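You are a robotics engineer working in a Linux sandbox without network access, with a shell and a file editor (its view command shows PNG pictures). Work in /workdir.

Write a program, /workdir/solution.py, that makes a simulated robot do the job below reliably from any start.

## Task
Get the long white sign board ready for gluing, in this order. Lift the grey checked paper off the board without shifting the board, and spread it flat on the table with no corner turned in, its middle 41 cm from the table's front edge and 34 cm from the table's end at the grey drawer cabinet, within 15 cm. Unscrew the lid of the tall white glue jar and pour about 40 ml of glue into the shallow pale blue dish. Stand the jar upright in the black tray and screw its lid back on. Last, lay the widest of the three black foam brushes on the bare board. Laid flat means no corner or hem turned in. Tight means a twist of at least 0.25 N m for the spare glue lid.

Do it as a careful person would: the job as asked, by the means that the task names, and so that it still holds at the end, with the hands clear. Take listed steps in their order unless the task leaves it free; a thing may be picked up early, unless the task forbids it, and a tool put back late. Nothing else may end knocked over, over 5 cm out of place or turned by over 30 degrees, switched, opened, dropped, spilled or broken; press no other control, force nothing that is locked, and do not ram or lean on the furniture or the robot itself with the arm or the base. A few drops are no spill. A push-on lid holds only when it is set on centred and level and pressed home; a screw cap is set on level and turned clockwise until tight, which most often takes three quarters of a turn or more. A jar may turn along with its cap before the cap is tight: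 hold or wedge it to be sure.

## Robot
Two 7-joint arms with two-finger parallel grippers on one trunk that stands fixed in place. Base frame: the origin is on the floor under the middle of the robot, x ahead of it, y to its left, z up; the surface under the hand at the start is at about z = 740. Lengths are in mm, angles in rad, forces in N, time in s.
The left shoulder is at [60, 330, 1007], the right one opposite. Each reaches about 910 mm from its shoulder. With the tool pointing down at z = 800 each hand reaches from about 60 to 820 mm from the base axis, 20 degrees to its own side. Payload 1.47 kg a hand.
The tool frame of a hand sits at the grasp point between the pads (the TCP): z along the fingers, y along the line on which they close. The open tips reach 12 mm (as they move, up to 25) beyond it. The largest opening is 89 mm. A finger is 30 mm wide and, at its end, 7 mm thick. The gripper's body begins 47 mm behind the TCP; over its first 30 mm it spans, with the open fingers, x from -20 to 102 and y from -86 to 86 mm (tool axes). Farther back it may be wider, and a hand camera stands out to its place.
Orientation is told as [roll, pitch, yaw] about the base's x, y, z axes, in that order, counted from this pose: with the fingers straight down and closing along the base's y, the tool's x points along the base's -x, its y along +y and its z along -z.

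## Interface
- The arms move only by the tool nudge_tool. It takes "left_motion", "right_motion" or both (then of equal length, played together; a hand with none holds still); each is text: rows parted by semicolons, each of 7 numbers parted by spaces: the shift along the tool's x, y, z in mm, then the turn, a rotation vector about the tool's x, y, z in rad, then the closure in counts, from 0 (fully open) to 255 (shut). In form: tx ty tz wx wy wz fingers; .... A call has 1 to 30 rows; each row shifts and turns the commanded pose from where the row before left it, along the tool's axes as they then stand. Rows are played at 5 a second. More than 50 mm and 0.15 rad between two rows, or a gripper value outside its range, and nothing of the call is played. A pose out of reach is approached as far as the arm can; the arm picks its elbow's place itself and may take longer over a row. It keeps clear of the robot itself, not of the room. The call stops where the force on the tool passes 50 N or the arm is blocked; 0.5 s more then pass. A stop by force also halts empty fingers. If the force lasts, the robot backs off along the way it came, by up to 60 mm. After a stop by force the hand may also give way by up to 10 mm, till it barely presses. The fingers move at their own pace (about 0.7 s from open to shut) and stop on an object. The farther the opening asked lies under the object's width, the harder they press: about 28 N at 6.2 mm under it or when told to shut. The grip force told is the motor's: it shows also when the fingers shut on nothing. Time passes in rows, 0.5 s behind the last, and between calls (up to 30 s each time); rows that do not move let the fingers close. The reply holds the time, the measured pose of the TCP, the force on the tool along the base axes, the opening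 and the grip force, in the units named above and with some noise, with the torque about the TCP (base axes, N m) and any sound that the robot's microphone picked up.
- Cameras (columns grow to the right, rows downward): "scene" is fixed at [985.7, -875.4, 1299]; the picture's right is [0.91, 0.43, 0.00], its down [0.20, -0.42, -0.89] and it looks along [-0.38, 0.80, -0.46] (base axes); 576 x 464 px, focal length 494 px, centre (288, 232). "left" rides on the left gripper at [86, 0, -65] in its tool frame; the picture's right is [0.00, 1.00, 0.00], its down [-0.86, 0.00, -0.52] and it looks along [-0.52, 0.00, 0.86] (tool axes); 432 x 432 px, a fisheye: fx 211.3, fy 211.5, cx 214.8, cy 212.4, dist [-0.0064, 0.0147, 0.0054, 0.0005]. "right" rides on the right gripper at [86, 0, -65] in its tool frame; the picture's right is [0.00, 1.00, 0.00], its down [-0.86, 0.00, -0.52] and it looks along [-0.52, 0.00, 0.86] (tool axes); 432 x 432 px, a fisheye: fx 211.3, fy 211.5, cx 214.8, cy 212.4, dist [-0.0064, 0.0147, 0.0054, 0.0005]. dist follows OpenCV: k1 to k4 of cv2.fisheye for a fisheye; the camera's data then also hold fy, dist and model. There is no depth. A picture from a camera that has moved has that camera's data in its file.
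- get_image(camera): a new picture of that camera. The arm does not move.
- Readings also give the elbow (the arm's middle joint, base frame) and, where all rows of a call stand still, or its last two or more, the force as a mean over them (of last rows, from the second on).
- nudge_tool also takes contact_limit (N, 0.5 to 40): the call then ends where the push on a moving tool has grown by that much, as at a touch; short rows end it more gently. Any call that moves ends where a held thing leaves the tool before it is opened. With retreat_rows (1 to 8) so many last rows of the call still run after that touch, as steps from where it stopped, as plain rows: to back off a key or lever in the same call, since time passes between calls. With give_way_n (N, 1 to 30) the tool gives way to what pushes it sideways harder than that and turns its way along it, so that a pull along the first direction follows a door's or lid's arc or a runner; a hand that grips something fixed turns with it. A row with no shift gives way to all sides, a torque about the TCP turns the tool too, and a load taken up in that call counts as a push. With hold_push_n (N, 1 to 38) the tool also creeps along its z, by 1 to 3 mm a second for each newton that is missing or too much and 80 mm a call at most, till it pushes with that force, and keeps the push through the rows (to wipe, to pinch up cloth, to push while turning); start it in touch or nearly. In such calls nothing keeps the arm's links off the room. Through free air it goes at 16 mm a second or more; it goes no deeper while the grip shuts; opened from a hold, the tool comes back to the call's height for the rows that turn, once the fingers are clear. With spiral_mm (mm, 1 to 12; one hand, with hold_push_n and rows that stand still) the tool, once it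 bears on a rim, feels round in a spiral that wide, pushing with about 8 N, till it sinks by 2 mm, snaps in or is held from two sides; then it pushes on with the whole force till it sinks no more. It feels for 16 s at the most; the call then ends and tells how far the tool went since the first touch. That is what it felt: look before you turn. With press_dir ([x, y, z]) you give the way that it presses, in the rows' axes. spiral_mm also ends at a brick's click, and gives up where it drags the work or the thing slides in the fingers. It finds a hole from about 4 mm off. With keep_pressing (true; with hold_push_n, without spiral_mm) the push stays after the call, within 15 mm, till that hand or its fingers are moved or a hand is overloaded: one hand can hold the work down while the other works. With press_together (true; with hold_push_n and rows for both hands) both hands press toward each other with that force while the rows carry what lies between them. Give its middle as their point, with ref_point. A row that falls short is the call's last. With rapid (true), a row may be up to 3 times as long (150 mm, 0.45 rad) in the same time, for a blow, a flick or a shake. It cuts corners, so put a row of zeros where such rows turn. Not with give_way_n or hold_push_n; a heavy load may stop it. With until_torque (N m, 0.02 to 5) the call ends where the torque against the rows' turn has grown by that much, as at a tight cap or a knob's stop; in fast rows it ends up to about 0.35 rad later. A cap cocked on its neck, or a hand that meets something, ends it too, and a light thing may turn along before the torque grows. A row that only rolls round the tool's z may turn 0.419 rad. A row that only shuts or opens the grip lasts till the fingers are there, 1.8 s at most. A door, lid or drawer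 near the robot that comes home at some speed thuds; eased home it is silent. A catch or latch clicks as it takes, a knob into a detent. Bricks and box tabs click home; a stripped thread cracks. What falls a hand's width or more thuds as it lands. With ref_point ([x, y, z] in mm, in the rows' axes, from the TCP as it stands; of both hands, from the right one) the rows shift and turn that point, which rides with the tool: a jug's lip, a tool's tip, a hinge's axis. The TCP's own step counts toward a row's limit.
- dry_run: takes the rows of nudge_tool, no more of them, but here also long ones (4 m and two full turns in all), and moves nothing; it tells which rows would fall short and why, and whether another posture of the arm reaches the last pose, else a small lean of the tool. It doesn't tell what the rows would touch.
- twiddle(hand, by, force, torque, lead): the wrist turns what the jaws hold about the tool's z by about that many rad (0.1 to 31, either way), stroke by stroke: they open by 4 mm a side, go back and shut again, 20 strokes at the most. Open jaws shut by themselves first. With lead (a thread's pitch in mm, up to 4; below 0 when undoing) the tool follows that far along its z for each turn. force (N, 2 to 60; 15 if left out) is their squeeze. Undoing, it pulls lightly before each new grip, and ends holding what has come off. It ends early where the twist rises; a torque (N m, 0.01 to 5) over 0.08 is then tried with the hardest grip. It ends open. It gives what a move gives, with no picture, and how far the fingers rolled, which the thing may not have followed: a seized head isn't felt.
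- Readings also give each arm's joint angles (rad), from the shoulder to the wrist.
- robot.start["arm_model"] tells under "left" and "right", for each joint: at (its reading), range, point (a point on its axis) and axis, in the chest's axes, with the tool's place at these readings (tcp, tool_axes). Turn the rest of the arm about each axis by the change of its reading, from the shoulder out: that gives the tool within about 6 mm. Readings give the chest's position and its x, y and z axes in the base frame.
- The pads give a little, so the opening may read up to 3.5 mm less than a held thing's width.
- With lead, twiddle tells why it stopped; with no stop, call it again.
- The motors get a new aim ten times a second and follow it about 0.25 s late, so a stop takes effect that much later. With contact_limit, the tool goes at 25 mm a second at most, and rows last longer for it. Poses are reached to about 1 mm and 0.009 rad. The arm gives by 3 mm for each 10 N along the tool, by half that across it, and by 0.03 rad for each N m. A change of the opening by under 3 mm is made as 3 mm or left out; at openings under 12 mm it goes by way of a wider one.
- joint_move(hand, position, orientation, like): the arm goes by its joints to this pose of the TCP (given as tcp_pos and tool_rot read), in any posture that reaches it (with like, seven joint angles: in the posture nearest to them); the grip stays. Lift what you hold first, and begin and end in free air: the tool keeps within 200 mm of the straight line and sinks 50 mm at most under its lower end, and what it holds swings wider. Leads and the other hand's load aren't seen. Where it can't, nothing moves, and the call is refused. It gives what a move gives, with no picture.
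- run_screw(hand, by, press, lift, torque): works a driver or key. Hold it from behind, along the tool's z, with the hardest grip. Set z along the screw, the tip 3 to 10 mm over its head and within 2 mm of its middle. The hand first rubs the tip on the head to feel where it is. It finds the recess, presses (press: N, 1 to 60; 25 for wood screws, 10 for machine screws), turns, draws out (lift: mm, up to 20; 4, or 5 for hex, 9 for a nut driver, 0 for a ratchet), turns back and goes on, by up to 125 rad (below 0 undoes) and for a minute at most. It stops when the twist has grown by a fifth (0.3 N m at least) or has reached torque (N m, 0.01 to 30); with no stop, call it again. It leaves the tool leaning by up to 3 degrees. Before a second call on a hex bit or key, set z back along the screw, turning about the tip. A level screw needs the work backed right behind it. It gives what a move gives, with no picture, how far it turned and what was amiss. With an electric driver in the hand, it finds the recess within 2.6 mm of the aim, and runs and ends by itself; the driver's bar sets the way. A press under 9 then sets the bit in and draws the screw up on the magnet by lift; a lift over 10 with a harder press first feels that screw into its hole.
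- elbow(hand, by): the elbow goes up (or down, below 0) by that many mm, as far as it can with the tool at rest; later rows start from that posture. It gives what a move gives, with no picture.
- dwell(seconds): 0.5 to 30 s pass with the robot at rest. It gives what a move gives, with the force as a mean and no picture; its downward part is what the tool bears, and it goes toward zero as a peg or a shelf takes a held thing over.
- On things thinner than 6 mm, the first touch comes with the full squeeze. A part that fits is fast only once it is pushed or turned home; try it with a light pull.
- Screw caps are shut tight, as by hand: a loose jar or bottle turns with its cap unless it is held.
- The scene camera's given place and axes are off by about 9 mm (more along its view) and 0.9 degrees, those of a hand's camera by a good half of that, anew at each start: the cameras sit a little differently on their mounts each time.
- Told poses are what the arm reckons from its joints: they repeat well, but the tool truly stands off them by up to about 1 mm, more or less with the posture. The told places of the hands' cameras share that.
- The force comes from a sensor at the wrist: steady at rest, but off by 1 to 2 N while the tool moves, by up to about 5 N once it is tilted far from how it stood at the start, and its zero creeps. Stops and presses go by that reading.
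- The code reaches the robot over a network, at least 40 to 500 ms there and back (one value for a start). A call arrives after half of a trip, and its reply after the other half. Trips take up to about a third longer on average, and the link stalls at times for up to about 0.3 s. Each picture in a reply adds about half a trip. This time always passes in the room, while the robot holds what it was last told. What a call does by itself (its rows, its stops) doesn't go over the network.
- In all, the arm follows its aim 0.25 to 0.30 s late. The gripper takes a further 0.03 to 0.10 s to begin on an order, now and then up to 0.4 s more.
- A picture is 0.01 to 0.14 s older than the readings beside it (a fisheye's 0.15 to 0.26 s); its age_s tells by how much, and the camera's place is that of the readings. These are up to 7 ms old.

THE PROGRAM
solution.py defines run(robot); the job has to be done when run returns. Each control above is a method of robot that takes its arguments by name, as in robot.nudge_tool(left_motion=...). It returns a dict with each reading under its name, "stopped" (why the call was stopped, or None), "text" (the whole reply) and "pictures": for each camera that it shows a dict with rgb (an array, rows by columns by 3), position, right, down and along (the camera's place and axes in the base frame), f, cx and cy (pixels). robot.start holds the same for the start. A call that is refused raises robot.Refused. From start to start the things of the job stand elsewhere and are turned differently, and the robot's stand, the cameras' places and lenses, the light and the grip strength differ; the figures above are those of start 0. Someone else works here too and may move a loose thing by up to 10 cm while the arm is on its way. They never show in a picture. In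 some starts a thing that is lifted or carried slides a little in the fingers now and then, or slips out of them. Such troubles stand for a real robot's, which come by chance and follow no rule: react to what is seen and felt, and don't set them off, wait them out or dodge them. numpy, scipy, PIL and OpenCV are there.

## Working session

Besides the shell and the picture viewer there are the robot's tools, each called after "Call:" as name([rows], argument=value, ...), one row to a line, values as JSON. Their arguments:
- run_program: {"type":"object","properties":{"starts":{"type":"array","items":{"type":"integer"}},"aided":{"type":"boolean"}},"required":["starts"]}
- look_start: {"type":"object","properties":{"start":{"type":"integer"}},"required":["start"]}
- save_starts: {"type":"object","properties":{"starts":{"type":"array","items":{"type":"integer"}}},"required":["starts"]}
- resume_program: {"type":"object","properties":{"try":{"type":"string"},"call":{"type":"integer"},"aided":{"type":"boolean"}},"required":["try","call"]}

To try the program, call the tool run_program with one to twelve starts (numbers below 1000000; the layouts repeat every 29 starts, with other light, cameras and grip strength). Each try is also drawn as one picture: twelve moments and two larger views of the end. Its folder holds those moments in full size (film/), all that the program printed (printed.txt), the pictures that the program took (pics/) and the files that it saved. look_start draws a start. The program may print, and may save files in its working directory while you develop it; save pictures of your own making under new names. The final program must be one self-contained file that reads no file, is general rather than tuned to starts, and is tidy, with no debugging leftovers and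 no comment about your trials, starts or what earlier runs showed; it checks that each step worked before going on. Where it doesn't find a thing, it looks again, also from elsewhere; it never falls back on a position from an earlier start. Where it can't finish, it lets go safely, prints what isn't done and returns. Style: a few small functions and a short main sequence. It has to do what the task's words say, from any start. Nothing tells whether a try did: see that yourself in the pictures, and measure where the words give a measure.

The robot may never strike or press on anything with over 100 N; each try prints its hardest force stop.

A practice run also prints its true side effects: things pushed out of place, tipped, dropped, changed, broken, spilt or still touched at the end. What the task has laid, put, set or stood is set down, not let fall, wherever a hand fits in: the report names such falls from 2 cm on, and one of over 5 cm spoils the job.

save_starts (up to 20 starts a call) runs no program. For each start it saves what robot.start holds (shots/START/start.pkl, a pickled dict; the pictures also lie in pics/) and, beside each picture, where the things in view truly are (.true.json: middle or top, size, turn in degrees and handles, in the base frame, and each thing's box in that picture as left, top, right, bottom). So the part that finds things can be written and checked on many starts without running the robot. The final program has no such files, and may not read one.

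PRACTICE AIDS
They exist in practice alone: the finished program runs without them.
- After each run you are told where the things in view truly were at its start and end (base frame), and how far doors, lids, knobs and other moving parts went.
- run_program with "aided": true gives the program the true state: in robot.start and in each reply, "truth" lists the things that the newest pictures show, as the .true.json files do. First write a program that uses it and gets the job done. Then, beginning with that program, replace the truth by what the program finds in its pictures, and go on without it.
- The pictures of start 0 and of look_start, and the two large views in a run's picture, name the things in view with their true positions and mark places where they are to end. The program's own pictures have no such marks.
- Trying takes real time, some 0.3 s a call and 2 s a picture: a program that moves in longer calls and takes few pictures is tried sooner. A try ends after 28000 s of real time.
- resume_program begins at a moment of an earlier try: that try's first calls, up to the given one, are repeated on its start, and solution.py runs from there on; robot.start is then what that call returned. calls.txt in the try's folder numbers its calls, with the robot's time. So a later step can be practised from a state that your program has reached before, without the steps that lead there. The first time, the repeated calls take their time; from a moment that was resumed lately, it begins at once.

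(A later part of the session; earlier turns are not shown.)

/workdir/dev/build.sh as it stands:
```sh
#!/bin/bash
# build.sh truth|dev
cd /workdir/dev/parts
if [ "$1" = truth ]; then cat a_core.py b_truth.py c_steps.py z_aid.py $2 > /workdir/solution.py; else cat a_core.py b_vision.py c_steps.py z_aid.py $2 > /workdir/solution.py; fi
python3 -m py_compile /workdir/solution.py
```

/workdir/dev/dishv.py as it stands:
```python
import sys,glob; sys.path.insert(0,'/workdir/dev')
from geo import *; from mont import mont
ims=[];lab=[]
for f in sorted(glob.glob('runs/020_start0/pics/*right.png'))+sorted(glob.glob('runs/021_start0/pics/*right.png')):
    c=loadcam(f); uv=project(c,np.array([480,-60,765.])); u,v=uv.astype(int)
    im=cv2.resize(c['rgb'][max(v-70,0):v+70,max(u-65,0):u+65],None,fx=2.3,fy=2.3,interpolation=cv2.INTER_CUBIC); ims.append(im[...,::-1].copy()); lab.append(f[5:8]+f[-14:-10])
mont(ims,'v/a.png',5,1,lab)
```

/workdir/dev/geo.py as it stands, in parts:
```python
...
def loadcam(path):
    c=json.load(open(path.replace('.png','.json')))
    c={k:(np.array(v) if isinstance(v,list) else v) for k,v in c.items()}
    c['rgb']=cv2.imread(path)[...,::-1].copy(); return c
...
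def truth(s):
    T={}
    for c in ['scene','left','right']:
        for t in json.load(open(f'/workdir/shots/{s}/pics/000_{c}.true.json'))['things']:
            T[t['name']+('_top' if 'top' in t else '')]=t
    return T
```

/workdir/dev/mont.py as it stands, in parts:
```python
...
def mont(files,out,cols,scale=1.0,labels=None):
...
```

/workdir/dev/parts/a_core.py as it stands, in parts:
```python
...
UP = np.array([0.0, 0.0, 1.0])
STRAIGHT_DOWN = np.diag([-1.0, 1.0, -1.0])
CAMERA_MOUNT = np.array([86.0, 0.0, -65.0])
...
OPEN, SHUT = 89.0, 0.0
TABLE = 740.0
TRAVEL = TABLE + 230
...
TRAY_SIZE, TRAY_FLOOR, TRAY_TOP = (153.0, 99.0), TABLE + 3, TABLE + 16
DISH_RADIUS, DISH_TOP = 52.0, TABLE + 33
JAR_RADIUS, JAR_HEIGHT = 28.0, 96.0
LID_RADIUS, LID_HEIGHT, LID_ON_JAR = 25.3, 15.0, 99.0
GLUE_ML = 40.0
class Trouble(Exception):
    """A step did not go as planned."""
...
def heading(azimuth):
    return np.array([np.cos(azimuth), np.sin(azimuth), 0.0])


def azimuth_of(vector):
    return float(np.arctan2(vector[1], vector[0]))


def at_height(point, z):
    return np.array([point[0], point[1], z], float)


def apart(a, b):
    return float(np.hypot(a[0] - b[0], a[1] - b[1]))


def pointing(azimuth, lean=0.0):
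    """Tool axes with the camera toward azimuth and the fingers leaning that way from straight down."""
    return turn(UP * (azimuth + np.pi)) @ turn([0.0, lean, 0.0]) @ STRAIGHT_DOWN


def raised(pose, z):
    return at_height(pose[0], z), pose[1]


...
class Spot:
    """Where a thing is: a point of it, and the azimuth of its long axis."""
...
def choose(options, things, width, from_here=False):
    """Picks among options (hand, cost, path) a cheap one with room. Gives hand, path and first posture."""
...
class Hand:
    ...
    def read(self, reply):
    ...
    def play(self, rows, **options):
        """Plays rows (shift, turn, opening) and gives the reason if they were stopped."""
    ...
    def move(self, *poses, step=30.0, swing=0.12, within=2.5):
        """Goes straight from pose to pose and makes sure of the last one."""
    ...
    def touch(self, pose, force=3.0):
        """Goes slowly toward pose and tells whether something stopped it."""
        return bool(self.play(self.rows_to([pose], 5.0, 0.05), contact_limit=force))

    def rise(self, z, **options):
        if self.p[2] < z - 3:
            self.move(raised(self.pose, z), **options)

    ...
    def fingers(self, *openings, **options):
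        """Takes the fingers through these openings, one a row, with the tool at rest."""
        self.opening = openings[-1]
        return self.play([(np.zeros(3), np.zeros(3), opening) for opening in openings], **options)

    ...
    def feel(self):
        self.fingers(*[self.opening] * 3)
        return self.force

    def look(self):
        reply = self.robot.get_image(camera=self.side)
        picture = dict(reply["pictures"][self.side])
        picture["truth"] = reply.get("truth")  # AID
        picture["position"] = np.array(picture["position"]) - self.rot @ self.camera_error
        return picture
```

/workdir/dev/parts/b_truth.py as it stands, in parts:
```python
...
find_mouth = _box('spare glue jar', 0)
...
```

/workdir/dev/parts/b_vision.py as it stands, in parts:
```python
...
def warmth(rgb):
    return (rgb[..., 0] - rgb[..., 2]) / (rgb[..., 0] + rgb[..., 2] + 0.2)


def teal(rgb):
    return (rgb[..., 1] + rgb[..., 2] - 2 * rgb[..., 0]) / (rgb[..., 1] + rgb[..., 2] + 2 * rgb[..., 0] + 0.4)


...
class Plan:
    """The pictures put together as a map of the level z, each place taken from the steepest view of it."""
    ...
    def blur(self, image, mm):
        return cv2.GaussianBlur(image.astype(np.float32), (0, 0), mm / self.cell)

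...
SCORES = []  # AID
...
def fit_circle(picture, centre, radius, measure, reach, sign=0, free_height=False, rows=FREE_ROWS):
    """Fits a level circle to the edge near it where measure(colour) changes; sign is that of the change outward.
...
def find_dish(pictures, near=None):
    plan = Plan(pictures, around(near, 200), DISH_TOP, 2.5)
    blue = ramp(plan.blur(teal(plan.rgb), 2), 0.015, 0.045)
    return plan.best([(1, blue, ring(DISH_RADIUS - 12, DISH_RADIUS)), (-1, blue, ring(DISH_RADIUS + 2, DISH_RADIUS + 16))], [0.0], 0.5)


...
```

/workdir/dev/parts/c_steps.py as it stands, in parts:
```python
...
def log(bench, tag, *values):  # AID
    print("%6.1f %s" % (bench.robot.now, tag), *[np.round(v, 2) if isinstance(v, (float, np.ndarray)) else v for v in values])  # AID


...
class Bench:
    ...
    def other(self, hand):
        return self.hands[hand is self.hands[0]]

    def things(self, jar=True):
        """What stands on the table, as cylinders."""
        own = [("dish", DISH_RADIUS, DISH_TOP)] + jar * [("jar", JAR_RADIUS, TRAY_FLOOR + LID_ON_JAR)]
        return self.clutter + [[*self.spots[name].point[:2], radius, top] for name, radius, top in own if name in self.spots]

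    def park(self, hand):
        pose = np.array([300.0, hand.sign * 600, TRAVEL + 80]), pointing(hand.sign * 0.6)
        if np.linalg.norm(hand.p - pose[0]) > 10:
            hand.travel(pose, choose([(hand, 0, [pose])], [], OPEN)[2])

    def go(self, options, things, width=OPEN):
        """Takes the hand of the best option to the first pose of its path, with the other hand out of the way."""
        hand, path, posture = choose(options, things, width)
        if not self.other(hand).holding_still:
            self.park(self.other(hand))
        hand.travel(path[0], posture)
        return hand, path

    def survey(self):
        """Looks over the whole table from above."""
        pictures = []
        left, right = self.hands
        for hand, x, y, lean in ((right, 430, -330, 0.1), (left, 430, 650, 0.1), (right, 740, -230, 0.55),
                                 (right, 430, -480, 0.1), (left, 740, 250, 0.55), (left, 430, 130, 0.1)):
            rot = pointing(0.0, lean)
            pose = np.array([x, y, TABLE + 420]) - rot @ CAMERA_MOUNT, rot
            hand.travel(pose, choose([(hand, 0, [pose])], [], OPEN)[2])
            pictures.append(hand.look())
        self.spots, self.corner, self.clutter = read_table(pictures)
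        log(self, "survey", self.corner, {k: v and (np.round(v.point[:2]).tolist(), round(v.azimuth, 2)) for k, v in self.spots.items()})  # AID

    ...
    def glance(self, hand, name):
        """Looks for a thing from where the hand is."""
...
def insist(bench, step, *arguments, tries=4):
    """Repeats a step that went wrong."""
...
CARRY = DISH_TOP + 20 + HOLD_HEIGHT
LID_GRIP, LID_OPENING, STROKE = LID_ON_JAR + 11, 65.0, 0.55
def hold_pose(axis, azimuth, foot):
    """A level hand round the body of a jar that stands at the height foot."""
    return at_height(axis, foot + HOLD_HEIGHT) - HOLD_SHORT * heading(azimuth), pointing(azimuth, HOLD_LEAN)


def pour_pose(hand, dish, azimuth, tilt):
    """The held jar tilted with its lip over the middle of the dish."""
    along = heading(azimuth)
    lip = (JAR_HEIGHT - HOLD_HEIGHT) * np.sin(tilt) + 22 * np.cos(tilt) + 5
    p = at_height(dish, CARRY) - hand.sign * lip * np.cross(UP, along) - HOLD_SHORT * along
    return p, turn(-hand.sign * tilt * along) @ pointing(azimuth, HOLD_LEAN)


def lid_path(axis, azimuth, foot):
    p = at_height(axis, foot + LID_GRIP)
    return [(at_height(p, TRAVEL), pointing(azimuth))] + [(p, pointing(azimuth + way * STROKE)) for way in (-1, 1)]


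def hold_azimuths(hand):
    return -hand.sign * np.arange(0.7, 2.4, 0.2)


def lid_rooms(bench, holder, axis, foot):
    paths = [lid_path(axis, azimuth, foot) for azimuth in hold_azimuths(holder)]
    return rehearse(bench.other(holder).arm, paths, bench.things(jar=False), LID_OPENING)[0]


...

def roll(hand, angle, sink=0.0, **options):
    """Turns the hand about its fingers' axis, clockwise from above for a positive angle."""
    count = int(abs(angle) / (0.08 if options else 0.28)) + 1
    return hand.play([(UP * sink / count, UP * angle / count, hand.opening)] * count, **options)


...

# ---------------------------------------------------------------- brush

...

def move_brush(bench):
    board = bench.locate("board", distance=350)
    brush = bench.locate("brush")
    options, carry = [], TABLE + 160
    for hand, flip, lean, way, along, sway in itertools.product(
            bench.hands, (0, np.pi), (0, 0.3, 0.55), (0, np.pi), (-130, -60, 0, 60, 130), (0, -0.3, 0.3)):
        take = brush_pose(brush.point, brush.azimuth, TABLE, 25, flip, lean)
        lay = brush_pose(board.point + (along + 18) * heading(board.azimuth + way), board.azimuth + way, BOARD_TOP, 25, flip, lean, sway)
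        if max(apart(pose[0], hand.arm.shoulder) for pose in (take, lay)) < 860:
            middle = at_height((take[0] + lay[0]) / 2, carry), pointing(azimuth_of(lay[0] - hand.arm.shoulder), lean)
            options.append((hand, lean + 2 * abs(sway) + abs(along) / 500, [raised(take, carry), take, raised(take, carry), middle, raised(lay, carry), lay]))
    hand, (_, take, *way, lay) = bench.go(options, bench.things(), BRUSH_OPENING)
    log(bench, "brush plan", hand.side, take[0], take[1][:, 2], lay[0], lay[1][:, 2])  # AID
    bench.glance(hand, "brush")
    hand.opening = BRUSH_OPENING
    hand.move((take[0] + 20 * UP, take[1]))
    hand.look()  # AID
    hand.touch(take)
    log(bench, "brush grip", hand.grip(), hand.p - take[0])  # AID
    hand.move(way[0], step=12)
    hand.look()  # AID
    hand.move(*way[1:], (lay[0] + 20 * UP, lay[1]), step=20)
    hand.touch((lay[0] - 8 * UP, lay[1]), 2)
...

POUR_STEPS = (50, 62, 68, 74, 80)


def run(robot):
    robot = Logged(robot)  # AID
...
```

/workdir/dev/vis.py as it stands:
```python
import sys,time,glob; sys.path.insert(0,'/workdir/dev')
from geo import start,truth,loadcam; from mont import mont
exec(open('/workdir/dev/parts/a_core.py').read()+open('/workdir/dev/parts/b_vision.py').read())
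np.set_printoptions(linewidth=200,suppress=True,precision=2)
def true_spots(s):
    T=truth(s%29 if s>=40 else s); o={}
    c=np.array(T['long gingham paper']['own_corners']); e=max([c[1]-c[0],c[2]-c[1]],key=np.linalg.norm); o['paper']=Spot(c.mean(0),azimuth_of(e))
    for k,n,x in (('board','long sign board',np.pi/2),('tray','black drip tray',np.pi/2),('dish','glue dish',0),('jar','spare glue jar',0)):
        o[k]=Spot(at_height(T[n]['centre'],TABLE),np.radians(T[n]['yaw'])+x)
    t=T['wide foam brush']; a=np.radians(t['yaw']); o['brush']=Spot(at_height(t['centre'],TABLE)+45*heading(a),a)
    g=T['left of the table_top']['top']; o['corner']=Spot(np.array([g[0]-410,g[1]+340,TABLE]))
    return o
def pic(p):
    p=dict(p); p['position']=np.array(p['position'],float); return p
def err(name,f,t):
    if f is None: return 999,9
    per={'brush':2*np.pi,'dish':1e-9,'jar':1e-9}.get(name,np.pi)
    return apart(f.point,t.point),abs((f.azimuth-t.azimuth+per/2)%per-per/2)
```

```bash
cd /workdir; cat dev/lay.py; python3 - <<'E'
import sys; sys.path.insert(0,'dev')
from vis import *
for s in range(29):
    T=true_spots(s)
    print(s,' '.join('%s %4d %4d %4.1f|'%(k[:3],*v.point[:2],v.azimuth) for k,v in T.items()))
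E
```

```text
from geo import *; from mont import mont
ims=[]
for s in range(29):
    T=truth(s); res=3.5
    im=np.full((int(1300/res),int(1500/res),3),255,np.uint8)
    def px(p): return (int((750-p[1])/res),int((1290-p[0])/res))
    def rect(t,col):
        c=np.array(t.get('centre',t.get('top'))[:2]); a=np.radians(t['yaw']); u=np.array([np.cos(a),np.sin(a)]); v=np.array([-u[1],u[0]])
        pts=[px(c+i*u*t['size'][0]/2+j*v*t['size'][1]/2) for i,j in [(1,1),(1,-1),(-1,-1),(-1,1)]]
        cv2.polylines(im,[np.array(pts)],True,col,1)
    g=T['left of the table_top']['top']; off=np.array([g[0]-635,g[1]-170])
    cv2.line(im,px([g[0]-410,g[1]+340]),px([g[0]-410,-750]),(150,150,150)); cv2.line(im,px([g[0]-410,g[1]+340]),px([1290,g[1]+340]),(150,150,150))
    rect(T['left of the table_top'],(0,200,0)); rect(T['long sign board'],(0,0,0)); rect(T['black drip tray'],(0,0,0)); rect(T['wide foam brush'],(0,120,200))
    cv2.polylines(im,[np.array([px(p) for p in T['long gingham paper']['corners']])],True,(200,0,200),1)
    if 'wide foam brush head' in T: cv2.fillPoly(im,[np.array([px(p) for p in T['wide foam brush head']['corners']])],(0,0,0))
    cv2.circle(im,px(T['spare glue jar']['centre']),int(28/res),(0,0,255),-1); cv2.circle(im,px(T['glue dish']['centre']),int(52/res),(255,100,0),1)
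    for p,r in [((643,-439),80),((737,-430),40),((818,-412),55),((589,416),75),((863,221),30),((960,130),42)]: cv2.circle(im,px(np.array(p)+off),int(r/res),(150,150,150),1)
    for y in (330,-330):
        cv2.circle(im,px([60,y]),int(63/res),(0,0,0),1); cv2.circle(im,px([60,y]),int(750/res),(220,220,220),1)
    cv2.rectangle(im,(0,0),(im.shape[1]-1,im.shape[0]-1),(0,0,0))
    ims.append(im)
mont(ims[:16],'/workdir/v/a.png',4,1,range(16)); mont(ims[16:],'/workdir/v/b.png',4,1,range(16,29))
for s in range(29):
    T=truth(s); b=T['long sign board']; a=np.radians(b['yaw']); u=np.array([np.cos(a),np.sin(a)]); v=np.array([-u[1],u[0]])
    C=np.array(T['long gingham paper']['own_corners'])[:,:2]-b['centre'][:2]
    if s<4: print(s,np.round(C@u),np.round(C@v))
0 pap  736 -118  0.1| boa  822 -104  0.2| tra  342  -48  1.3| dis  480  -60 -1.6| jar  439 -299  2.7| bru  464 -467  0.3| cor  225  510  0.0|
1 pap 1006 -165  3.1| boa  919 -167  3.2| tra  262 -322  1.5| dis  480 -110 -1.6| jar  379 -195  3.0| bru  275 -532 -2.9| cor  225  460  0.0|
2 pap  761  -10 -0.5| boa  841  -45 -0.4| tra  286   18  1.6| dis  480   40 -1.6| jar  410 -292 -1.7| bru  438 -400  1.7| cor  225  610  0.0|
3 pap 1015 -272 -3.0| boa  929 -285  3.3| tra  310 -272  1.6| dis  480 -160 -1.6| jar  309 -142 -1.7| bru  409 -427 -1.2| cor  225  410  0.0|
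4 pap  759  -91 -0.6| boa  836 -133 -0.5| tra  314 -246  4.5| dis  480  -60 -1.6| jar  464 -221 -2.9| bru  420 -412  1.9| cor  225  510  0.0|
5 pap  959 -229  3.1| boa  872 -232  3.2| tra  357 -175  1.6| dis  530 -110 -1.6| jar  455 -218  0.0| bru  438 -438 -0.4| cor  275  460  0.0|
6 pap  830  181  0.0| boa  917  188  0.1| tra  336  237  1.5| dis  480  240 -1.6| jar  425  -94  2.9| bru  319  -20 -2.6| cor  225  810  0.0|
7 pap  850  337 -0.1| boa  937  331 -0.1| tra  310  205  4.7| dis  480  340 -1.6| jar  431  123  1.3| bru  316  -21 -3.0| cor  225  910  0.0|
8 pap  790 -241  0.2| boa  874 -218  0.3| tra  368 -260  4.6| dis  480 -110 -1.6| jar  286 -401  2.3| bru  359 -468 -1.9| cor  225  460  0.0|
9 pap  943 -105 -3.1| boa  856 -113  3.2| tra  342  -62  3.0| dis  530  -60 -1.6| jar  504 -180  1.4| bru  399 -191  2.0| cor  275  510  0.0|
10 pap  761 -142 -0.1| boa  848 -149 -0.1| tra  307  -19 -1.6| dis  480  -60 -1.6| jar  447 -239  1.0| bru  326 -485 -0.9| cor  225  510  0.0|
11 pap  779 -177 -0.2| boa  865 -192 -0.2| tra  288   -5 -0.7| dis  480  -60 -1.6| jar  440 -385 -0.8| bru  425 -291 -2.6| cor  225  510  0.0|
12 pap  815 -235 -0.0| boa  903 -234  0.0| tra  305 -187  0.3| dis  480 -160 -1.6| jar  248 -442 -0.7| bru  307 -288  3.1| cor  225  410  0.0|
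13 pap  995 -139 -2.9| boa  912 -165  3.5| tra  409 -330  1.4| dis  480  -60 -1.6| jar  336  -31 -0.3| bru  341 -515 -0.2| cor  225  510  0.0|
14 pap  789  -65  0.3| boa  872  -37  0.3| tra  270 -203  1.5| dis  480  -10 -1.6| jar  374   28 -0.9| bru  291 -522  0.8| cor  225  560  0.0|
15 pap  767 -139 -0.2| boa  854 -148 -0.1| tra  328  -12  3.2| dis  480  -60 -1.6| jar  289 -228  0.3| bru  407 -303  0.9| cor  225  510  0.0|
16 pap  853   40 -1.6| boa  852  -47  4.7| tra  287 -149  3.4| dis  480  -60 -1.6| jar  289 -322 -1.9| bru  421 -303 -2.8| cor  225  510  0.0|
17 pap  832 -188 -0.1| boa  920 -192 -0.0| tra  289 -150  3.1| dis  480  -60 -1.6| jar  433 -377  0.1| bru  443 -217 -1.0| cor  225  510  0.0|
18 pap  791 -175 -0.3| boa  876 -198 -0.2| tra  317 -193 -0.8| dis  480 -110 -1.6| jar  385 -457 -1.4| bru  350 -340  0.7| cor  225  460  0.0|
19 pap  988 -175  3.1| boa  901 -179  3.2| tra  346  -30  3.1| dis  530  -60 -1.6| jar  357 -319  1.0| bru  430 -407 -2.0| cor  275  510  0.0|
20 pap  821 -190  1.3| boa  842 -106  1.3| tra  443 -379  4.4| dis  480 -110 -1.6| jar  276  -87  3.0| bru  224 -403  2.5| cor  225  460  0.0|
21 pap  772  -70 -0.1| boa  859  -78 -0.1| tra  286 -116  0.8| dis  480  -60 -1.6| jar  474 -197  2.0| bru  360 -308  2.8| cor  225  510  0.0|
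22 pap  746 -179 -0.2| boa  833 -189 -0.1| tra  277 -247  4.7| dis  480  -60 -1.6| jar  471 -339 -1.3| bru  470 -427 -0.3| cor  225  510  0.0|
23 pap  705 -235 -0.0| boa  792 -232  0.1| tra  324  -31 -0.8| dis  480  -60 -1.6| jar  456 -172 -2.1| bru  342 -404 -0.9| cor  225  510  0.0|
24 pap  870 -153  0.3| boa  952 -124  0.3| tra  304  -93  4.2| dis  480  -60 -1.6| jar  459 -258 -3.1| bru  422 -407  2.6| cor  225  510  0.0|
25 pap  956 -121 -2.8| boa  876 -155  3.6| tra  272 -265  1.7| dis  480 -110 -1.6| jar  355  -71 -0.7| bru  425 -567  2.5| cor  225  460  0.0|
26 pap  968  -78  3.1| boa  881  -79  3.2| tra  336   42  4.7| dis  480  -60 -1.6| jar  255 -200  1.1| bru  408 -339  1.6| cor  225  510  0.0|
27 pap  801 -136 -0.1| boa  888 -144 -0.1| tra  448 -266  4.4| dis  480  -10 -1.6| jar  339   34 -3.1| bru  342 -390  1.8| cor  225  560  0.0|
28 pap  794  -31  0.0| boa  881  -26  0.1| tra  312  -36  3.2| dis  480  -10 -1.6| jar  455 -228  2.9| bru  248 -449  2.3| cor  225  560  0.0|
```

```bash
cd /workdir; python3 dev/dishv.py; python3 - <<'E'
import sys,glob; sys.path.insert(0,'dev')
from geo import *
for f in sorted(glob.glob('runs/020_start0/pics/*right.png')): c=loadcam(f); print(f,c['position'],c['along'])
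E
```

```text
runs/020_start0/pics/118_right.png [ 514.  -184.9  930.7] [-0.4968 -0.1375 -0.857 ]
runs/020_start0/pics/123_right.png [ 514.1 -184.9  930.9] [-0.4968 -0.1375 -0.857 ]
runs/020_start0/pics/126_right.png [ 514.1 -184.9  930.9] [-0.4968 -0.1375 -0.857 ]
runs/020_start0/pics/130_right.png [ 514.1 -184.9  930.9] [-0.4968 -0.1375 -0.857 ]
runs/020_start0/pics/133_right.png [ 514.1 -184.9  930.9] [-0.4968 -0.1375 -0.857 ]
runs/020_start0/pics/136_right.png [ 514.1 -184.9  930.9] [-0.4968 -0.1375 -0.857 ]
runs/020_start0/pics/140_right.png [ 514.1 -184.9  930.9] [-0.4968 -0.1375 -0.857 ]
runs/020_start0/pics/143_right.png [ 514.1 -184.9  930.9] [-0.4968 -0.1375 -0.857 ]
```

View /workdir/v/a.png

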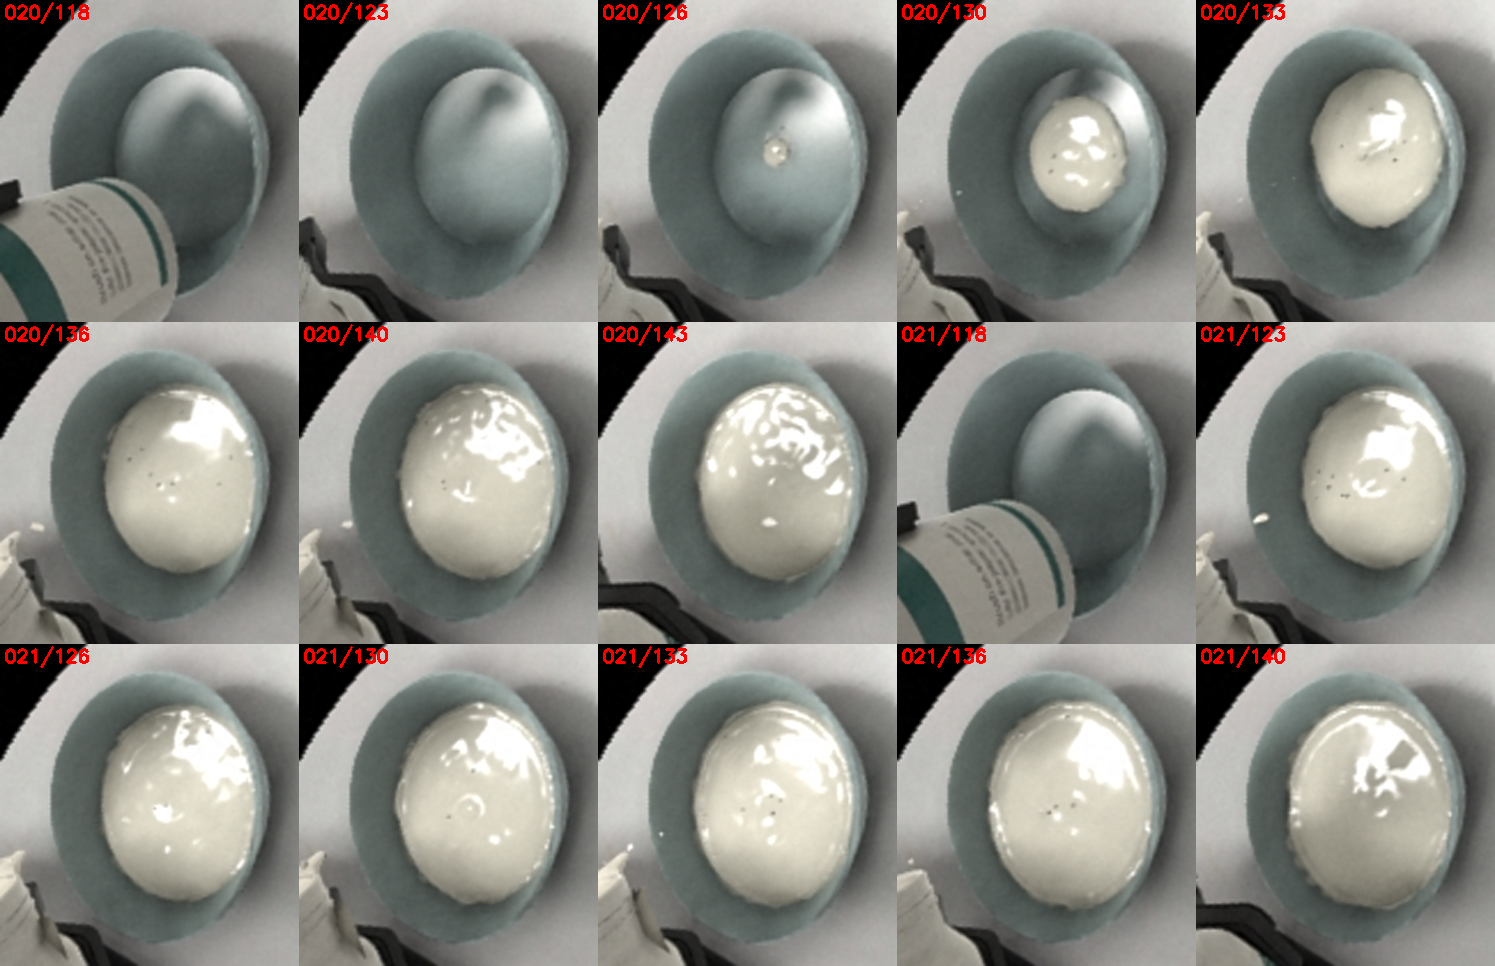

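```bash
cd /workdir; grep -l twiddle dev/*.py runs/*/solution.py; grep -n twiddle dev/e*.py | cut -c1-220; grep -l twiddle runs/*/calls.txt; for f in $(grep -l twiddle runs/*/calls.txt); do d=$(dirname $f); grep -i -A2 'twid' $d/printed.txt | cut -c1-600 | head -12; done; cat runs/018_start0/calls.txt | awk '{print $1,$2,$4}' | sed -n '1,28p;108,165p;205,250p' | tr '\n' ';'
```

```text
1 3.9 joint_move;2 4.3 get_image;3 8.2 joint_move;4 8.6 get_image;5 11.6 joint_move;6 12.0 get_image;7 14.8 joint_move;8 15.2 get_image;9 18.4 joint_move;10 18.8 get_image;11 21.7 joint_move;12 22.0 get_image;13 25.9 joint_move;14 29.9 joint_move;15 30.2 get_image;16 33.3 nudge_tool;17 33.6 get_image;18 36.1 joint_move;19 40.1 joint_move;20 41.7 nudge_tool;21 46.8 nudge_tool;22 47.2 get_image;23 48.5 nudge_tool;24 49.6 nudge_tool;25 52.2 nudge_tool;26 52.6 get_image;27 56.5 joint_move;28 56.9 get_image;108 193.6 nudge_tool;109 193.9 get_image;110 194.5 get_image;111 196.3 nudge_tool;112 199.4 joint_move;113 202.1 nudge_tool;114 205.5 joint_move;115 207.2 nudge_tool;116 207.6 get_image;117 209.4 nudge_tool;118 211.3 nudge_tool;119 213.1 nudge_tool;120 213.5 get_image;121 217.3 nudge_tool;122 218.3 nudge_tool;123 221.6 nudge_tool;124 222.0 get_image;125 225.4 joint_move;126 225.7 get_image;127 227.7 nudge_tool;128 228.8 nudge_tool;129 229.9 nudge_tool;130 230.5 get_image;131 232.1 nudge_tool;132 234.4 nudge_tool;133 235.9 nudge_tool;134 236.3 get_image;135 240.1 nudge_tool;136 241.6 nudge_tool;137 243.5 nudge_tool;138 244.9 nudge_tool;139 247.4 nudge_tool;140 248.9 nudge_tool;141 252.6 nudge_tool;142 254.0 nudge_tool;143 255.7 nudge_tool;144 257.2 nudge_tool;145 259.3 nudge_tool;146 260.8 nudge_tool;147 264.4 nudge_tool;148 265.9 nudge_tool;149 267.6 nudge_tool;150 269.1 nudge_tool;151 271.2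 nudge_tool;152 272.7 nudge_tool;153 276.4 nudge_tool;154 277.9 nudge_tool;155 279.6 nudge_tool;156 281.2 nudge_tool;157 283.6 nudge_tool;158 285.1 nudge_tool;159 288.8 nudge_tool;160 290.3 nudge_tool;161 292.0 nudge_tool;162 293.5 nudge_tool;163 295.9 nudge_tool;164 297.4 nudge_tool;165 301.2 nudge_tool;
```

```bash
cd /workdir; cat > dev/t2.py <<'E'
from vis import *
ims=[];lab=[]
for f in ['020_start0/pics/118','020_start0/pics/123','020_start0/pics/126','020_start0/pics/130','020_start0/pics/133','020_start0/pics/136','020_start0/pics/143','021_start0/pics/140']:
    p=loadcam('runs/%s_right.png'%f)
    sp=find_dish([p],Spot(np.array([480,-60,740.])))
    c,sh=fit_circle(p,at_height(sp.point,DISH_TOP),DISH_RADIUS-1,teal,6,-1,True) if sp else (None,0)
    print(f,sp and sp.point,SCORES[-1],c,sh)
    if c is None: continue
    pl=Plan([p],(c,70),c[2],0.5)
    im=(pl.rgb[::-1,::-1,::-1].clip(0,1.2)*210).astype(np.uint8).copy(); cv2.circle(im,(140,140),102,(0,0,255),1)
    pl2=Plan([p],(c,70),c[2]-28,0.5)
    im2=(pl2.rgb[::-1,::-1,::-1].clip(0,1.2)*210).astype(np.uint8).copy(); cv2.circle(im2,(140,140),70,(0,0,255),1)
    t=np.dstack([np.uint8(np.clip(128+a[::-1,::-1]*1000,0,255)) for a in (teal(pl2.rgb),warmth(pl2.rgb),(pl2.light-.5)/8)])
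    ims+=[np.vstack([im,im2,t])]; lab.append(f[:3]+f[-4:])
mont(ims,'v/a.png',8,0.7,lab)
E
python3 dev/t2.py
```

```text
020_start0/pics/118 [479.2  -61.42 740.  ] 0.5593640208244324 [480.18 -64.83 777.63] 0.6444444444444445
020_start0/pics/123 [479.51 -61.97 740.  ] 0.8095848560333252 [480.08 -65.22 778.04] 0.9333333333333333
020_start0/pics/126 [479.54 -61.93 740.  ] 0.8040383458137512 [480.19 -65.39 778.18] 0.9666666666666667
020_start0/pics/130 [479.51 -61.97 740.  ] 0.7348188757896423 [480.13 -65.27 778.09] 0.9555555555555556
020_start0/pics/133 [479.98 -62.17 740.  ] 0.6264635920524597 [480.12 -65.49 778.3 ] 0.9111111111111111
020_start0/pics/136 None 0.49978476762771606 None 0
020_start0/pics/143 None 0.49823060631752014 None 0
021_start0/pics/140 None 0.43936723470687866 None 0
```

View /workdir/v/a.png

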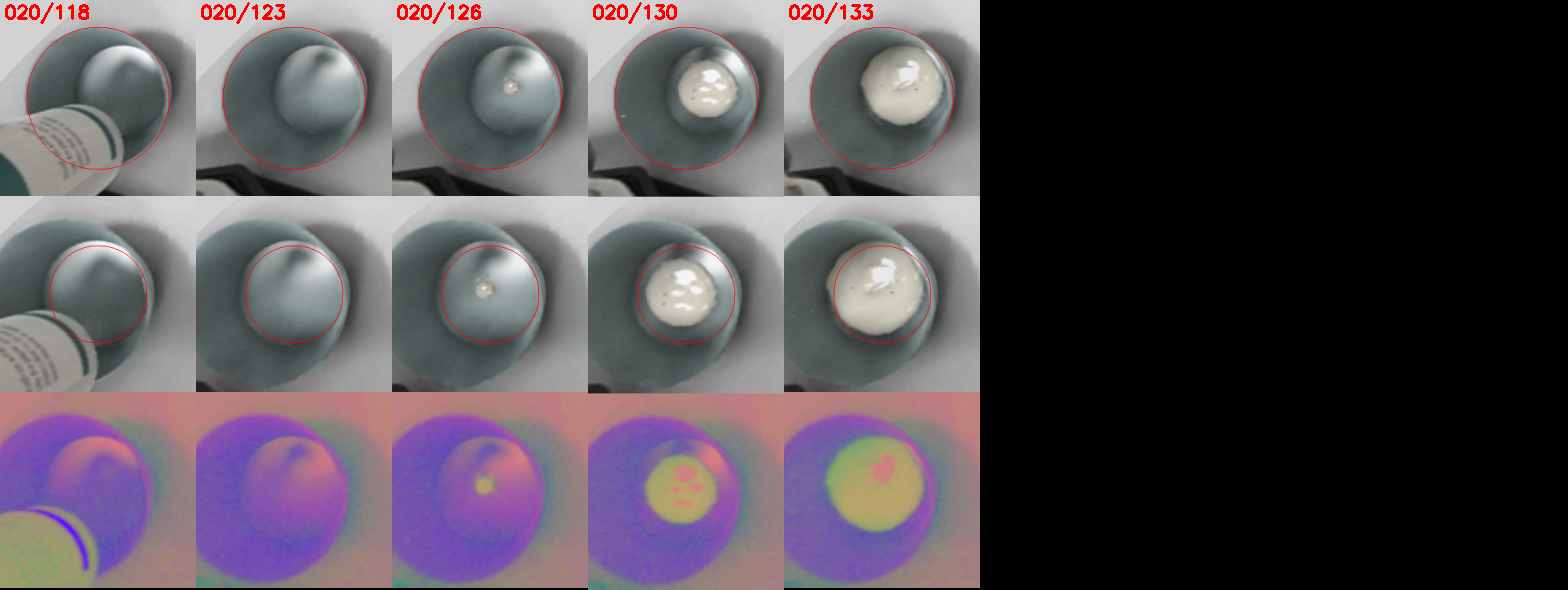

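```bash
cd /workdir; cp -r dev/parts dev/parts_v1; cat >> dev/parts/b_vision.py <<'E'


def puddle_radius(picture, rim):
    """The radius of a round puddle as large as the glue that shows in the dish, whose rim has its centre at rim."""
    level = rim[2] - 24
    plan = Plan([picture], (rim, 60), level, 0.5)
    part = (rim[2] - level) / (picture["position"][2] - level)
    through = [(1 - part) * along + part * picture["position"][k] - rim[k] for k, along in enumerate((plan.x, plan.y))]
    inside = (np.hypot(*through) < DISH_RADIUS - 3) & (np.hypot(plan.x - rim[0], plan.y - rim[1]) < DISH_RADIUS - 3)
    cream = (plan.blur(warmth(plan.rgb), 0.7) > 0.015) & inside & (plan.light > 0.45)
    labels, count = ndimage.label(ndimage.binary_opening(cream, iterations=2))
    if not count:
        return 0.0
    largest = labels == 1 + np.bincount(labels.ravel())[1:].argmax()
    return float(np.sqrt(cv2.contourArea(cv2.convexHull(np.argwhere(largest).astype(np.int32))) / np.pi) * plan.cell)
E
cat > dev/t2.py <<'E'
from vis import *
c=None
for f in sorted(glob.glob('runs/02[01]_start0/pics/*right.png'))[1:]:
    p=loadcam(f)
    c,sh=fit_circle(p,np.array([480,-62,DISH_TOP]),DISH_RADIUS+0.5,teal,6,-1,True)
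    print(f,c,round(sh,2),round(puddle_radius(p,c),1))
E
python3 dev/t2.py
```

```text
runs/020_start0/pics/123_right.png [479.07 -61.68 773.55] 0.92 0.0
runs/020_start0/pics/126_right.png [479.18 -61.89 773.69] 0.96 5.5
runs/020_start0/pics/130_right.png [479.14 -61.78 773.61] 0.96 23.9
runs/020_start0/pics/133_right.png [479.12 -61.99 773.83] 0.91 33.0
runs/020_start0/pics/136_right.png [479.16 -62.09 773.8 ] 0.93 39.3
runs/020_start0/pics/140_right.png [479.27 -62.24 774.14] 0.9 40.8
runs/020_start0/pics/143_right.png [479.32 -61.97 773.79] 0.91 41.2
runs/021_start0/pics/118_right.png [479.19 -61.33 773.12] 0.67 11.3
runs/021_start0/pics/123_right.png [479.05 -62.12 774.06] 0.91 37.9
runs/021_start0/pics/126_right.png [479.27 -62.17 773.96] 0.96 40.1
runs/021_start0/pics/130_right.png [479.27 -62.27 774.08] 0.94 41.6
runs/021_start0/pics/133_right.png [479.15 -62.32 774.19] 0.91 42.6
runs/021_start0/pics/136_right.png [479.24 -62.21 774.05] 0.97 43.8
runs/021_start0/pics/140_right.png [479.36 -62.13 774.01] 0.91 43.8
```

```bash
cd /workdir; python3 - <<'E'
import re
s=open('dev/parts/c_steps.py').read()
a=s.index('def roll(hand'); b=s.index('# ---------------------------------------------------------------- brush')
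new='''STILL = np.zeros(3)


def roll_rows(angle, opening, sink=0.0, swing=0.28):
    """Rows that turn a hand about its fingers' axis, clockwise from above for a positive angle."""
    count = int(abs(angle) / swing) + 1
    return [(UP * sink / count, UP * angle / count, opening)] * count


def regrip_rows(angle):
    return [(STILL, STILL, LID_OPENING)] + roll_rows(angle, LID_OPENING) + [(STILL, STILL, 54.0), (STILL, STILL, SHUT)]


def lid_holds(turner, idle, rows=()):
    """Plays rows, then pulls the gripped lid up a little and tells whether the jar holds it back."""
    stopped = turner.play([*rows, (-3 * UP, STILL, SHUT)] + [(STILL, STILL, SHUT)] * 3)
    if stopped or abs(turner.width - 2 * LID_RADIUS) > 4:
        raise Trouble(stopped or "the lid is not between the fingers")
    return (idle - turner.force)[2] > 1.5


def unscrew(bench, holder):
    turner, azimuth = bench.other(holder), azimuth_of(holder.rot[:, 2])
    bench.go([(turner, 0, lid_path(bench.spots["jar"].point, azimuth, TABLE))], [])
    if not bench.glance(turner, "jar"):
        raise Trouble("the jar's lid is not clearly seen")
    p, rot = lid_path(bench.spots["jar"].point, azimuth, TABLE)[1]
    turner.opening = LID_OPENING
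    turner.move((p + 32 * UP, rot), within=0.6)
    if turner.touch((p, rot)):
        raise Trouble("the fingers do not get round the lid")
    idle = turner.feel()
    turner.fingers(56, 52, 48, SHUT, SHUT, SHUT)
    log(bench, "lid grip", turner.width, (turner.feel() - idle) @ turner.rot, turner.p)  # AID
    back = []
    for stroke in range(24):
        holds = lid_holds(turner, idle, back + roll_rows(-2 * STROKE, SHUT, -0.5))
        log(bench, "pull", turner.width, turner.force - idle, turner.p[2])  # AID
        if not holds:
            break
        back = [(3 * UP, STILL, SHUT)] + regrip_rows(2 * STROKE)
    else:
        raise Trouble("the lid does not come off")
    turner.rise(turner.p[2] + 20, step=4)
    turner.rise(TRAVEL)
    log(bench, "lid off", turner.width)  # AID
    holder.look(), turner.look()  # AID


def watch(bench, holder, point):
    """The other hand's camera looks at point past the jar that hangs over it."""
    turner, azimuth = bench.other(holder), azimuth_of(holder.rot[:, 2])
    in_the_way = [[*(holder.p - back * heading(azimuth))[:2], 70, CARRY + 130] for back in (90, 190)]
    in_the_way += [[*(point + side * np.cross(UP, heading(azimuth)))[:2], 35, CARRY + 45] for side in np.array([0, -50, -90]) * holder.sign]
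    options = []
    for offset, twist, height in itertools.product((0, -0.4, 0.4), (-1.8, -1.57, -1.2, 1.2, 1.57, 1.8), (190, 230)):
        rot = pointing(azimuth + offset + twist)
        pose = at_height(point, TABLE + height) + 0.68 * height * heading(azimuth + offset) - rot @ CAMERA_MOUNT, rot
        options.append((turner, abs(offset) + height / 100 + 0.3 * abs(twist), [raised(pose, TRAVEL), pose]))
    path = bench.go(options, bench.things(jar=False) + in_the_way, 2 * LID_RADIUS)[1]
    turner.move(path[1])


def carry_jar(holder, *poses):
    holder.move(*poses, step=14, swing=0.07)


def pour_options(bench, holder, dish):
    return [(holder, 0.1 * abs(azimuth - azimuth_of(holder.rot[:, 2])),
             [raised(holder.pose, CARRY)] + [pour_pose(holder, dish, azimuth, tilt) for tilt in (0, 1.8)])
            for azimuth in hold_azimuths(holder)]


def stand_options(bench, holder, tray):
    stands = [hold_pose(tray, azimuth, TRAY_FLOOR) for azimuth in hold_azimuths(holder)]
    return [(holder, 0.05 * abs(azimuth - azimuth_of(holder.rot[:, 2])) - room, [raised(holder.pose, CARRY), raised(stand, CARRY), stand])
            for azimuth, stand, room in zip(hold_azimuths(holder), stands, lid_rooms(bench, holder, tray, TRAY_FLOOR)) if room > 0.3]


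def bring_jar(bench, holder, name, options):
    """Carries the jar over the dish or the tray, and follows if that has been moved."""
    turner = bench.other(holder)
    for _ in range(4):
        point = bench.spots[name].point
        bench.park(turner)
        carry_jar(holder, *choose(options(bench, holder, point), bench.things(jar=False), 2 * JAR_RADIUS, from_here=True)[1][:2])
        watch(bench, holder, point)
        seen = bench.glance(turner, name)
        if seen and apart(seen.point, point) < 20:
            return seen.point
    raise Trouble("the %s is not to be seen" % name)


def pour(bench, holder):
    turner = bench.other(holder)
    dish = bring_jar(bench, holder, "dish", pour_options)
    azimuth = azimuth_of(holder.rot[:, 2])
    holder.look()  # AID
    def weigh():  # AID
        for _ in range(2):  # AID
            holder.read(bench.robot.dwell(seconds=2)); print("   weigh", bench.robot.now, holder.force, holder.moment)  # AID
    weigh()  # AID

    def tilt_to(degrees, seconds):
        holder.move(pour_pose(holder, dish, azimuth, np.radians(degrees)), swing=0.06)
        bench.robot.dwell(seconds=seconds)

    def gauge():
        picture = turner.look()
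        rim, share = fit_circle(picture, at_height(dish, DISH_TOP), DISH_RADIUS + 0.5, teal, 8, -1, True)
        radius = puddle_radius(picture, rim)
        log(bench, "puddle", degrees, radius, rim, share, bench.robot.n)  # AID
        return np.interp(radius, [0, 12, 24, 33, 39.3, 41.2, 43.8], [0, 2.3, 9, 17, 25, 33, 57])

    for degrees in range(42, 110, 3):
        tilt_to(degrees, 1)
        poured = gauge()
        if poured > 1:
            bench.robot.dwell(seconds=3)
            poured = gauge()
        if poured > 7:
            break
    degrees += (GLUE_ML - poured) / 4
    tilt_to(degrees, 5)
    gauge()
    degrees = 45
    tilt_to(degrees, 2)
    gauge()
    holder.move(pour_pose(holder, dish, azimuth, 0), swing=0.1)
    weigh()  # AID
    holder.look()  # AID


def stand_jar(bench, holder):
    turner = bench.other(holder)
    tray = bring_jar(bench, holder, "tray", stand_options)
    stand = hold_pose(tray, azimuth_of(holder.rot[:, 2]), TRAY_FLOOR)
    turner.rise(TRAVEL)
    holder.move(raised(stand, CARRY), (stand[0] + 14 * UP, stand[1]), step=8)
    holder.touch((stand[0] - 6 * UP, stand[1]), 2)
    log(bench, "stood", holder.p - stand[0], holder.joints)  # AID
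    holder.look()  # AID
    holder.fingers(58, 62, 66, 66)
    holder.move(stand, within=0.7)
    holder.fingers(60, 56, 52, SHUT, SHUT)
    bench.spots["jar"] = Spot(find_mouth(holder.look()).point)


def screw_on(bench, holder):
    turner, azimuth = bench.other(holder), azimuth_of(holder.rot[:, 2])
    path = lid_path(bench.spots["jar"].point, azimuth, TRAY_FLOOR)
    bench.go([(turner, 0, path)], [])
    turner.look()  # AID
    p, rot = path[2]
    turner.move((p + 25 * UP, rot), within=0.5)
    holder.look(), turner.look()  # AID
    idle = turner.feel()
    turner.touch((p - 3 * UP, rot), 3)
    log(bench, "lid set", turner.p - p, turner.feel() - idle, turner.width)  # AID
    bench.robot.tell("spare glue lid", "spare glue jar")  # AID
    holder.look()  # AID
    for stroke in range(12):
        stopped = turner.play(roll_rows(2 * STROKE, SHUT, 0.5, 0.1), until_torque=0.45)
        log(bench, "screw", turner.p - p, turner.force - idle, turner.moment, turner.width, stopped and stopped[:20])  # AID
        if stopped:
            break
        turner.play(regrip_rows(-2 * STROKE))
    for _ in range(3):  # AID
        turner.feel(); log(bench, "moment", turner.moment, holder.moment); turner.play(roll_rows(0.03, SHUT))  # AID
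    holder.look()  # AID
    bench.robot.tell("spare glue lid", "spare glue jar")  # AID
    turner.fingers(LID_OPENING, LID_OPENING, LID_OPENING)
    turner.rise(TRAVEL)
    bench.park(turner)
    holder.fingers(66, 76, OPEN, OPEN)
    holder.rise(TRAVEL, step=15)
    holder.holding_still = False


'''
s=s[:a]+new+s[b:]
s=s.replace('''    bench.glance(hand, "brush")
    hand.opening''','''    seen = bench.glance(hand, "brush")
    if not seen or apart(seen.point, brush.point) > 15:
        raise Trouble("the brush is not where it was")
    hand.opening''').replace("    move_brush(bench)\n","    insist(bench, move_brush)\n").replace("POUR_STEPS = (50, 62, 68, 74, 80)\n\n\n","")
s=s.replace('''            pictures.append(hand.look())
''','''            pictures.append(hand.look())
            self.robot.dwell(seconds=0.7); hand.look()  # AID
''')
open('dev/parts/c_steps.py','w').write(s)
open('dev/parts/z_aid.py','w').write('''

WATCHED = ("long gingham paper", "long sign board", "spare glue jar", "spare glue lid", "glue dish", "black drip tray", "wide foam brush")


class Logged:
    def __init__(s, robot):
        s.r = robot; s.start = robot.start; s.Refused = robot.Refused; s.now = 0.0; s.n = 0; s.last = {}; s.truth = {}
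    def tell(s, *names):
        for n in names:
            t = s.truth.get(n, {}); print('      true', n, t.get('centre'), t.get('yaw'), t.get('tilt'), t.get('foot_top_z'))
    def __getattr__(s, name):
        f = getattr(s.r, name)
        def call(**kw):
            reply = f(**kw); s.n += 1; s.now = reply.get('time_s', s.now)
            st = reply.get('stopped')
            if st and 'changed by as much' not in st: print('   call', s.n, name, 'STOP', st[:200])
            for k, v in reply.items():
                if 'sound' in k or 'hear' in k or 'micro' in k: print('   call', s.n, k, v)
            for t in (reply.get('truth') or []) if 'left_tcp_pos' in reply else []:
                if t['name'] in WATCHED and 'centre' in t:
                    s.truth[t['name']] = t
                    c = np.array(t['centre']); now = [c]
                    for side in ('left', 'right'):
                        rot = Rotation.from_euler("xyz", reply[side + "_tool_rot"]).as_matrix() @ STRAIGHT_DOWN
                        now.append((c - reply[side + '_tcp_pos']) @ rot)
                    old = s.last.get(t['name']); s.last[t['name']] = now
                    if old is not None and min(np.linalg.norm(a - b) for a, b in zip(old, now)) > (25 if 'paper' in t['name'] else 2.5):
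                        k = 1 + (np.linalg.norm(now[2]) < np.linalg.norm(now[1]))
                        print('   call %d %s MOVED %s' % (s.n, name, t['name']), old[0], '->', c, 'tilt', t.get('tilt'), 'in hand', np.round(old[k], 0), '->', np.round(now[k], 0))
            return reply
        return call
SKIP=()
''')
open('dev/build.sh','w').write('''#!/bin/bash
cd /workdir/dev/parts
if [ "$1" = truth ]; then cat a_core.py b_vision.py b_truth.py c_steps.py z_aid.py $2 > /workdir/solution.py; else cat a_core.py b_vision.py c_steps.py z_aid.py $2 > /workdir/solution.py; fi
python3 -m py_compile /workdir/solution.py
''')
E
bash dev/build.sh truth
```

```text
(no output)
```

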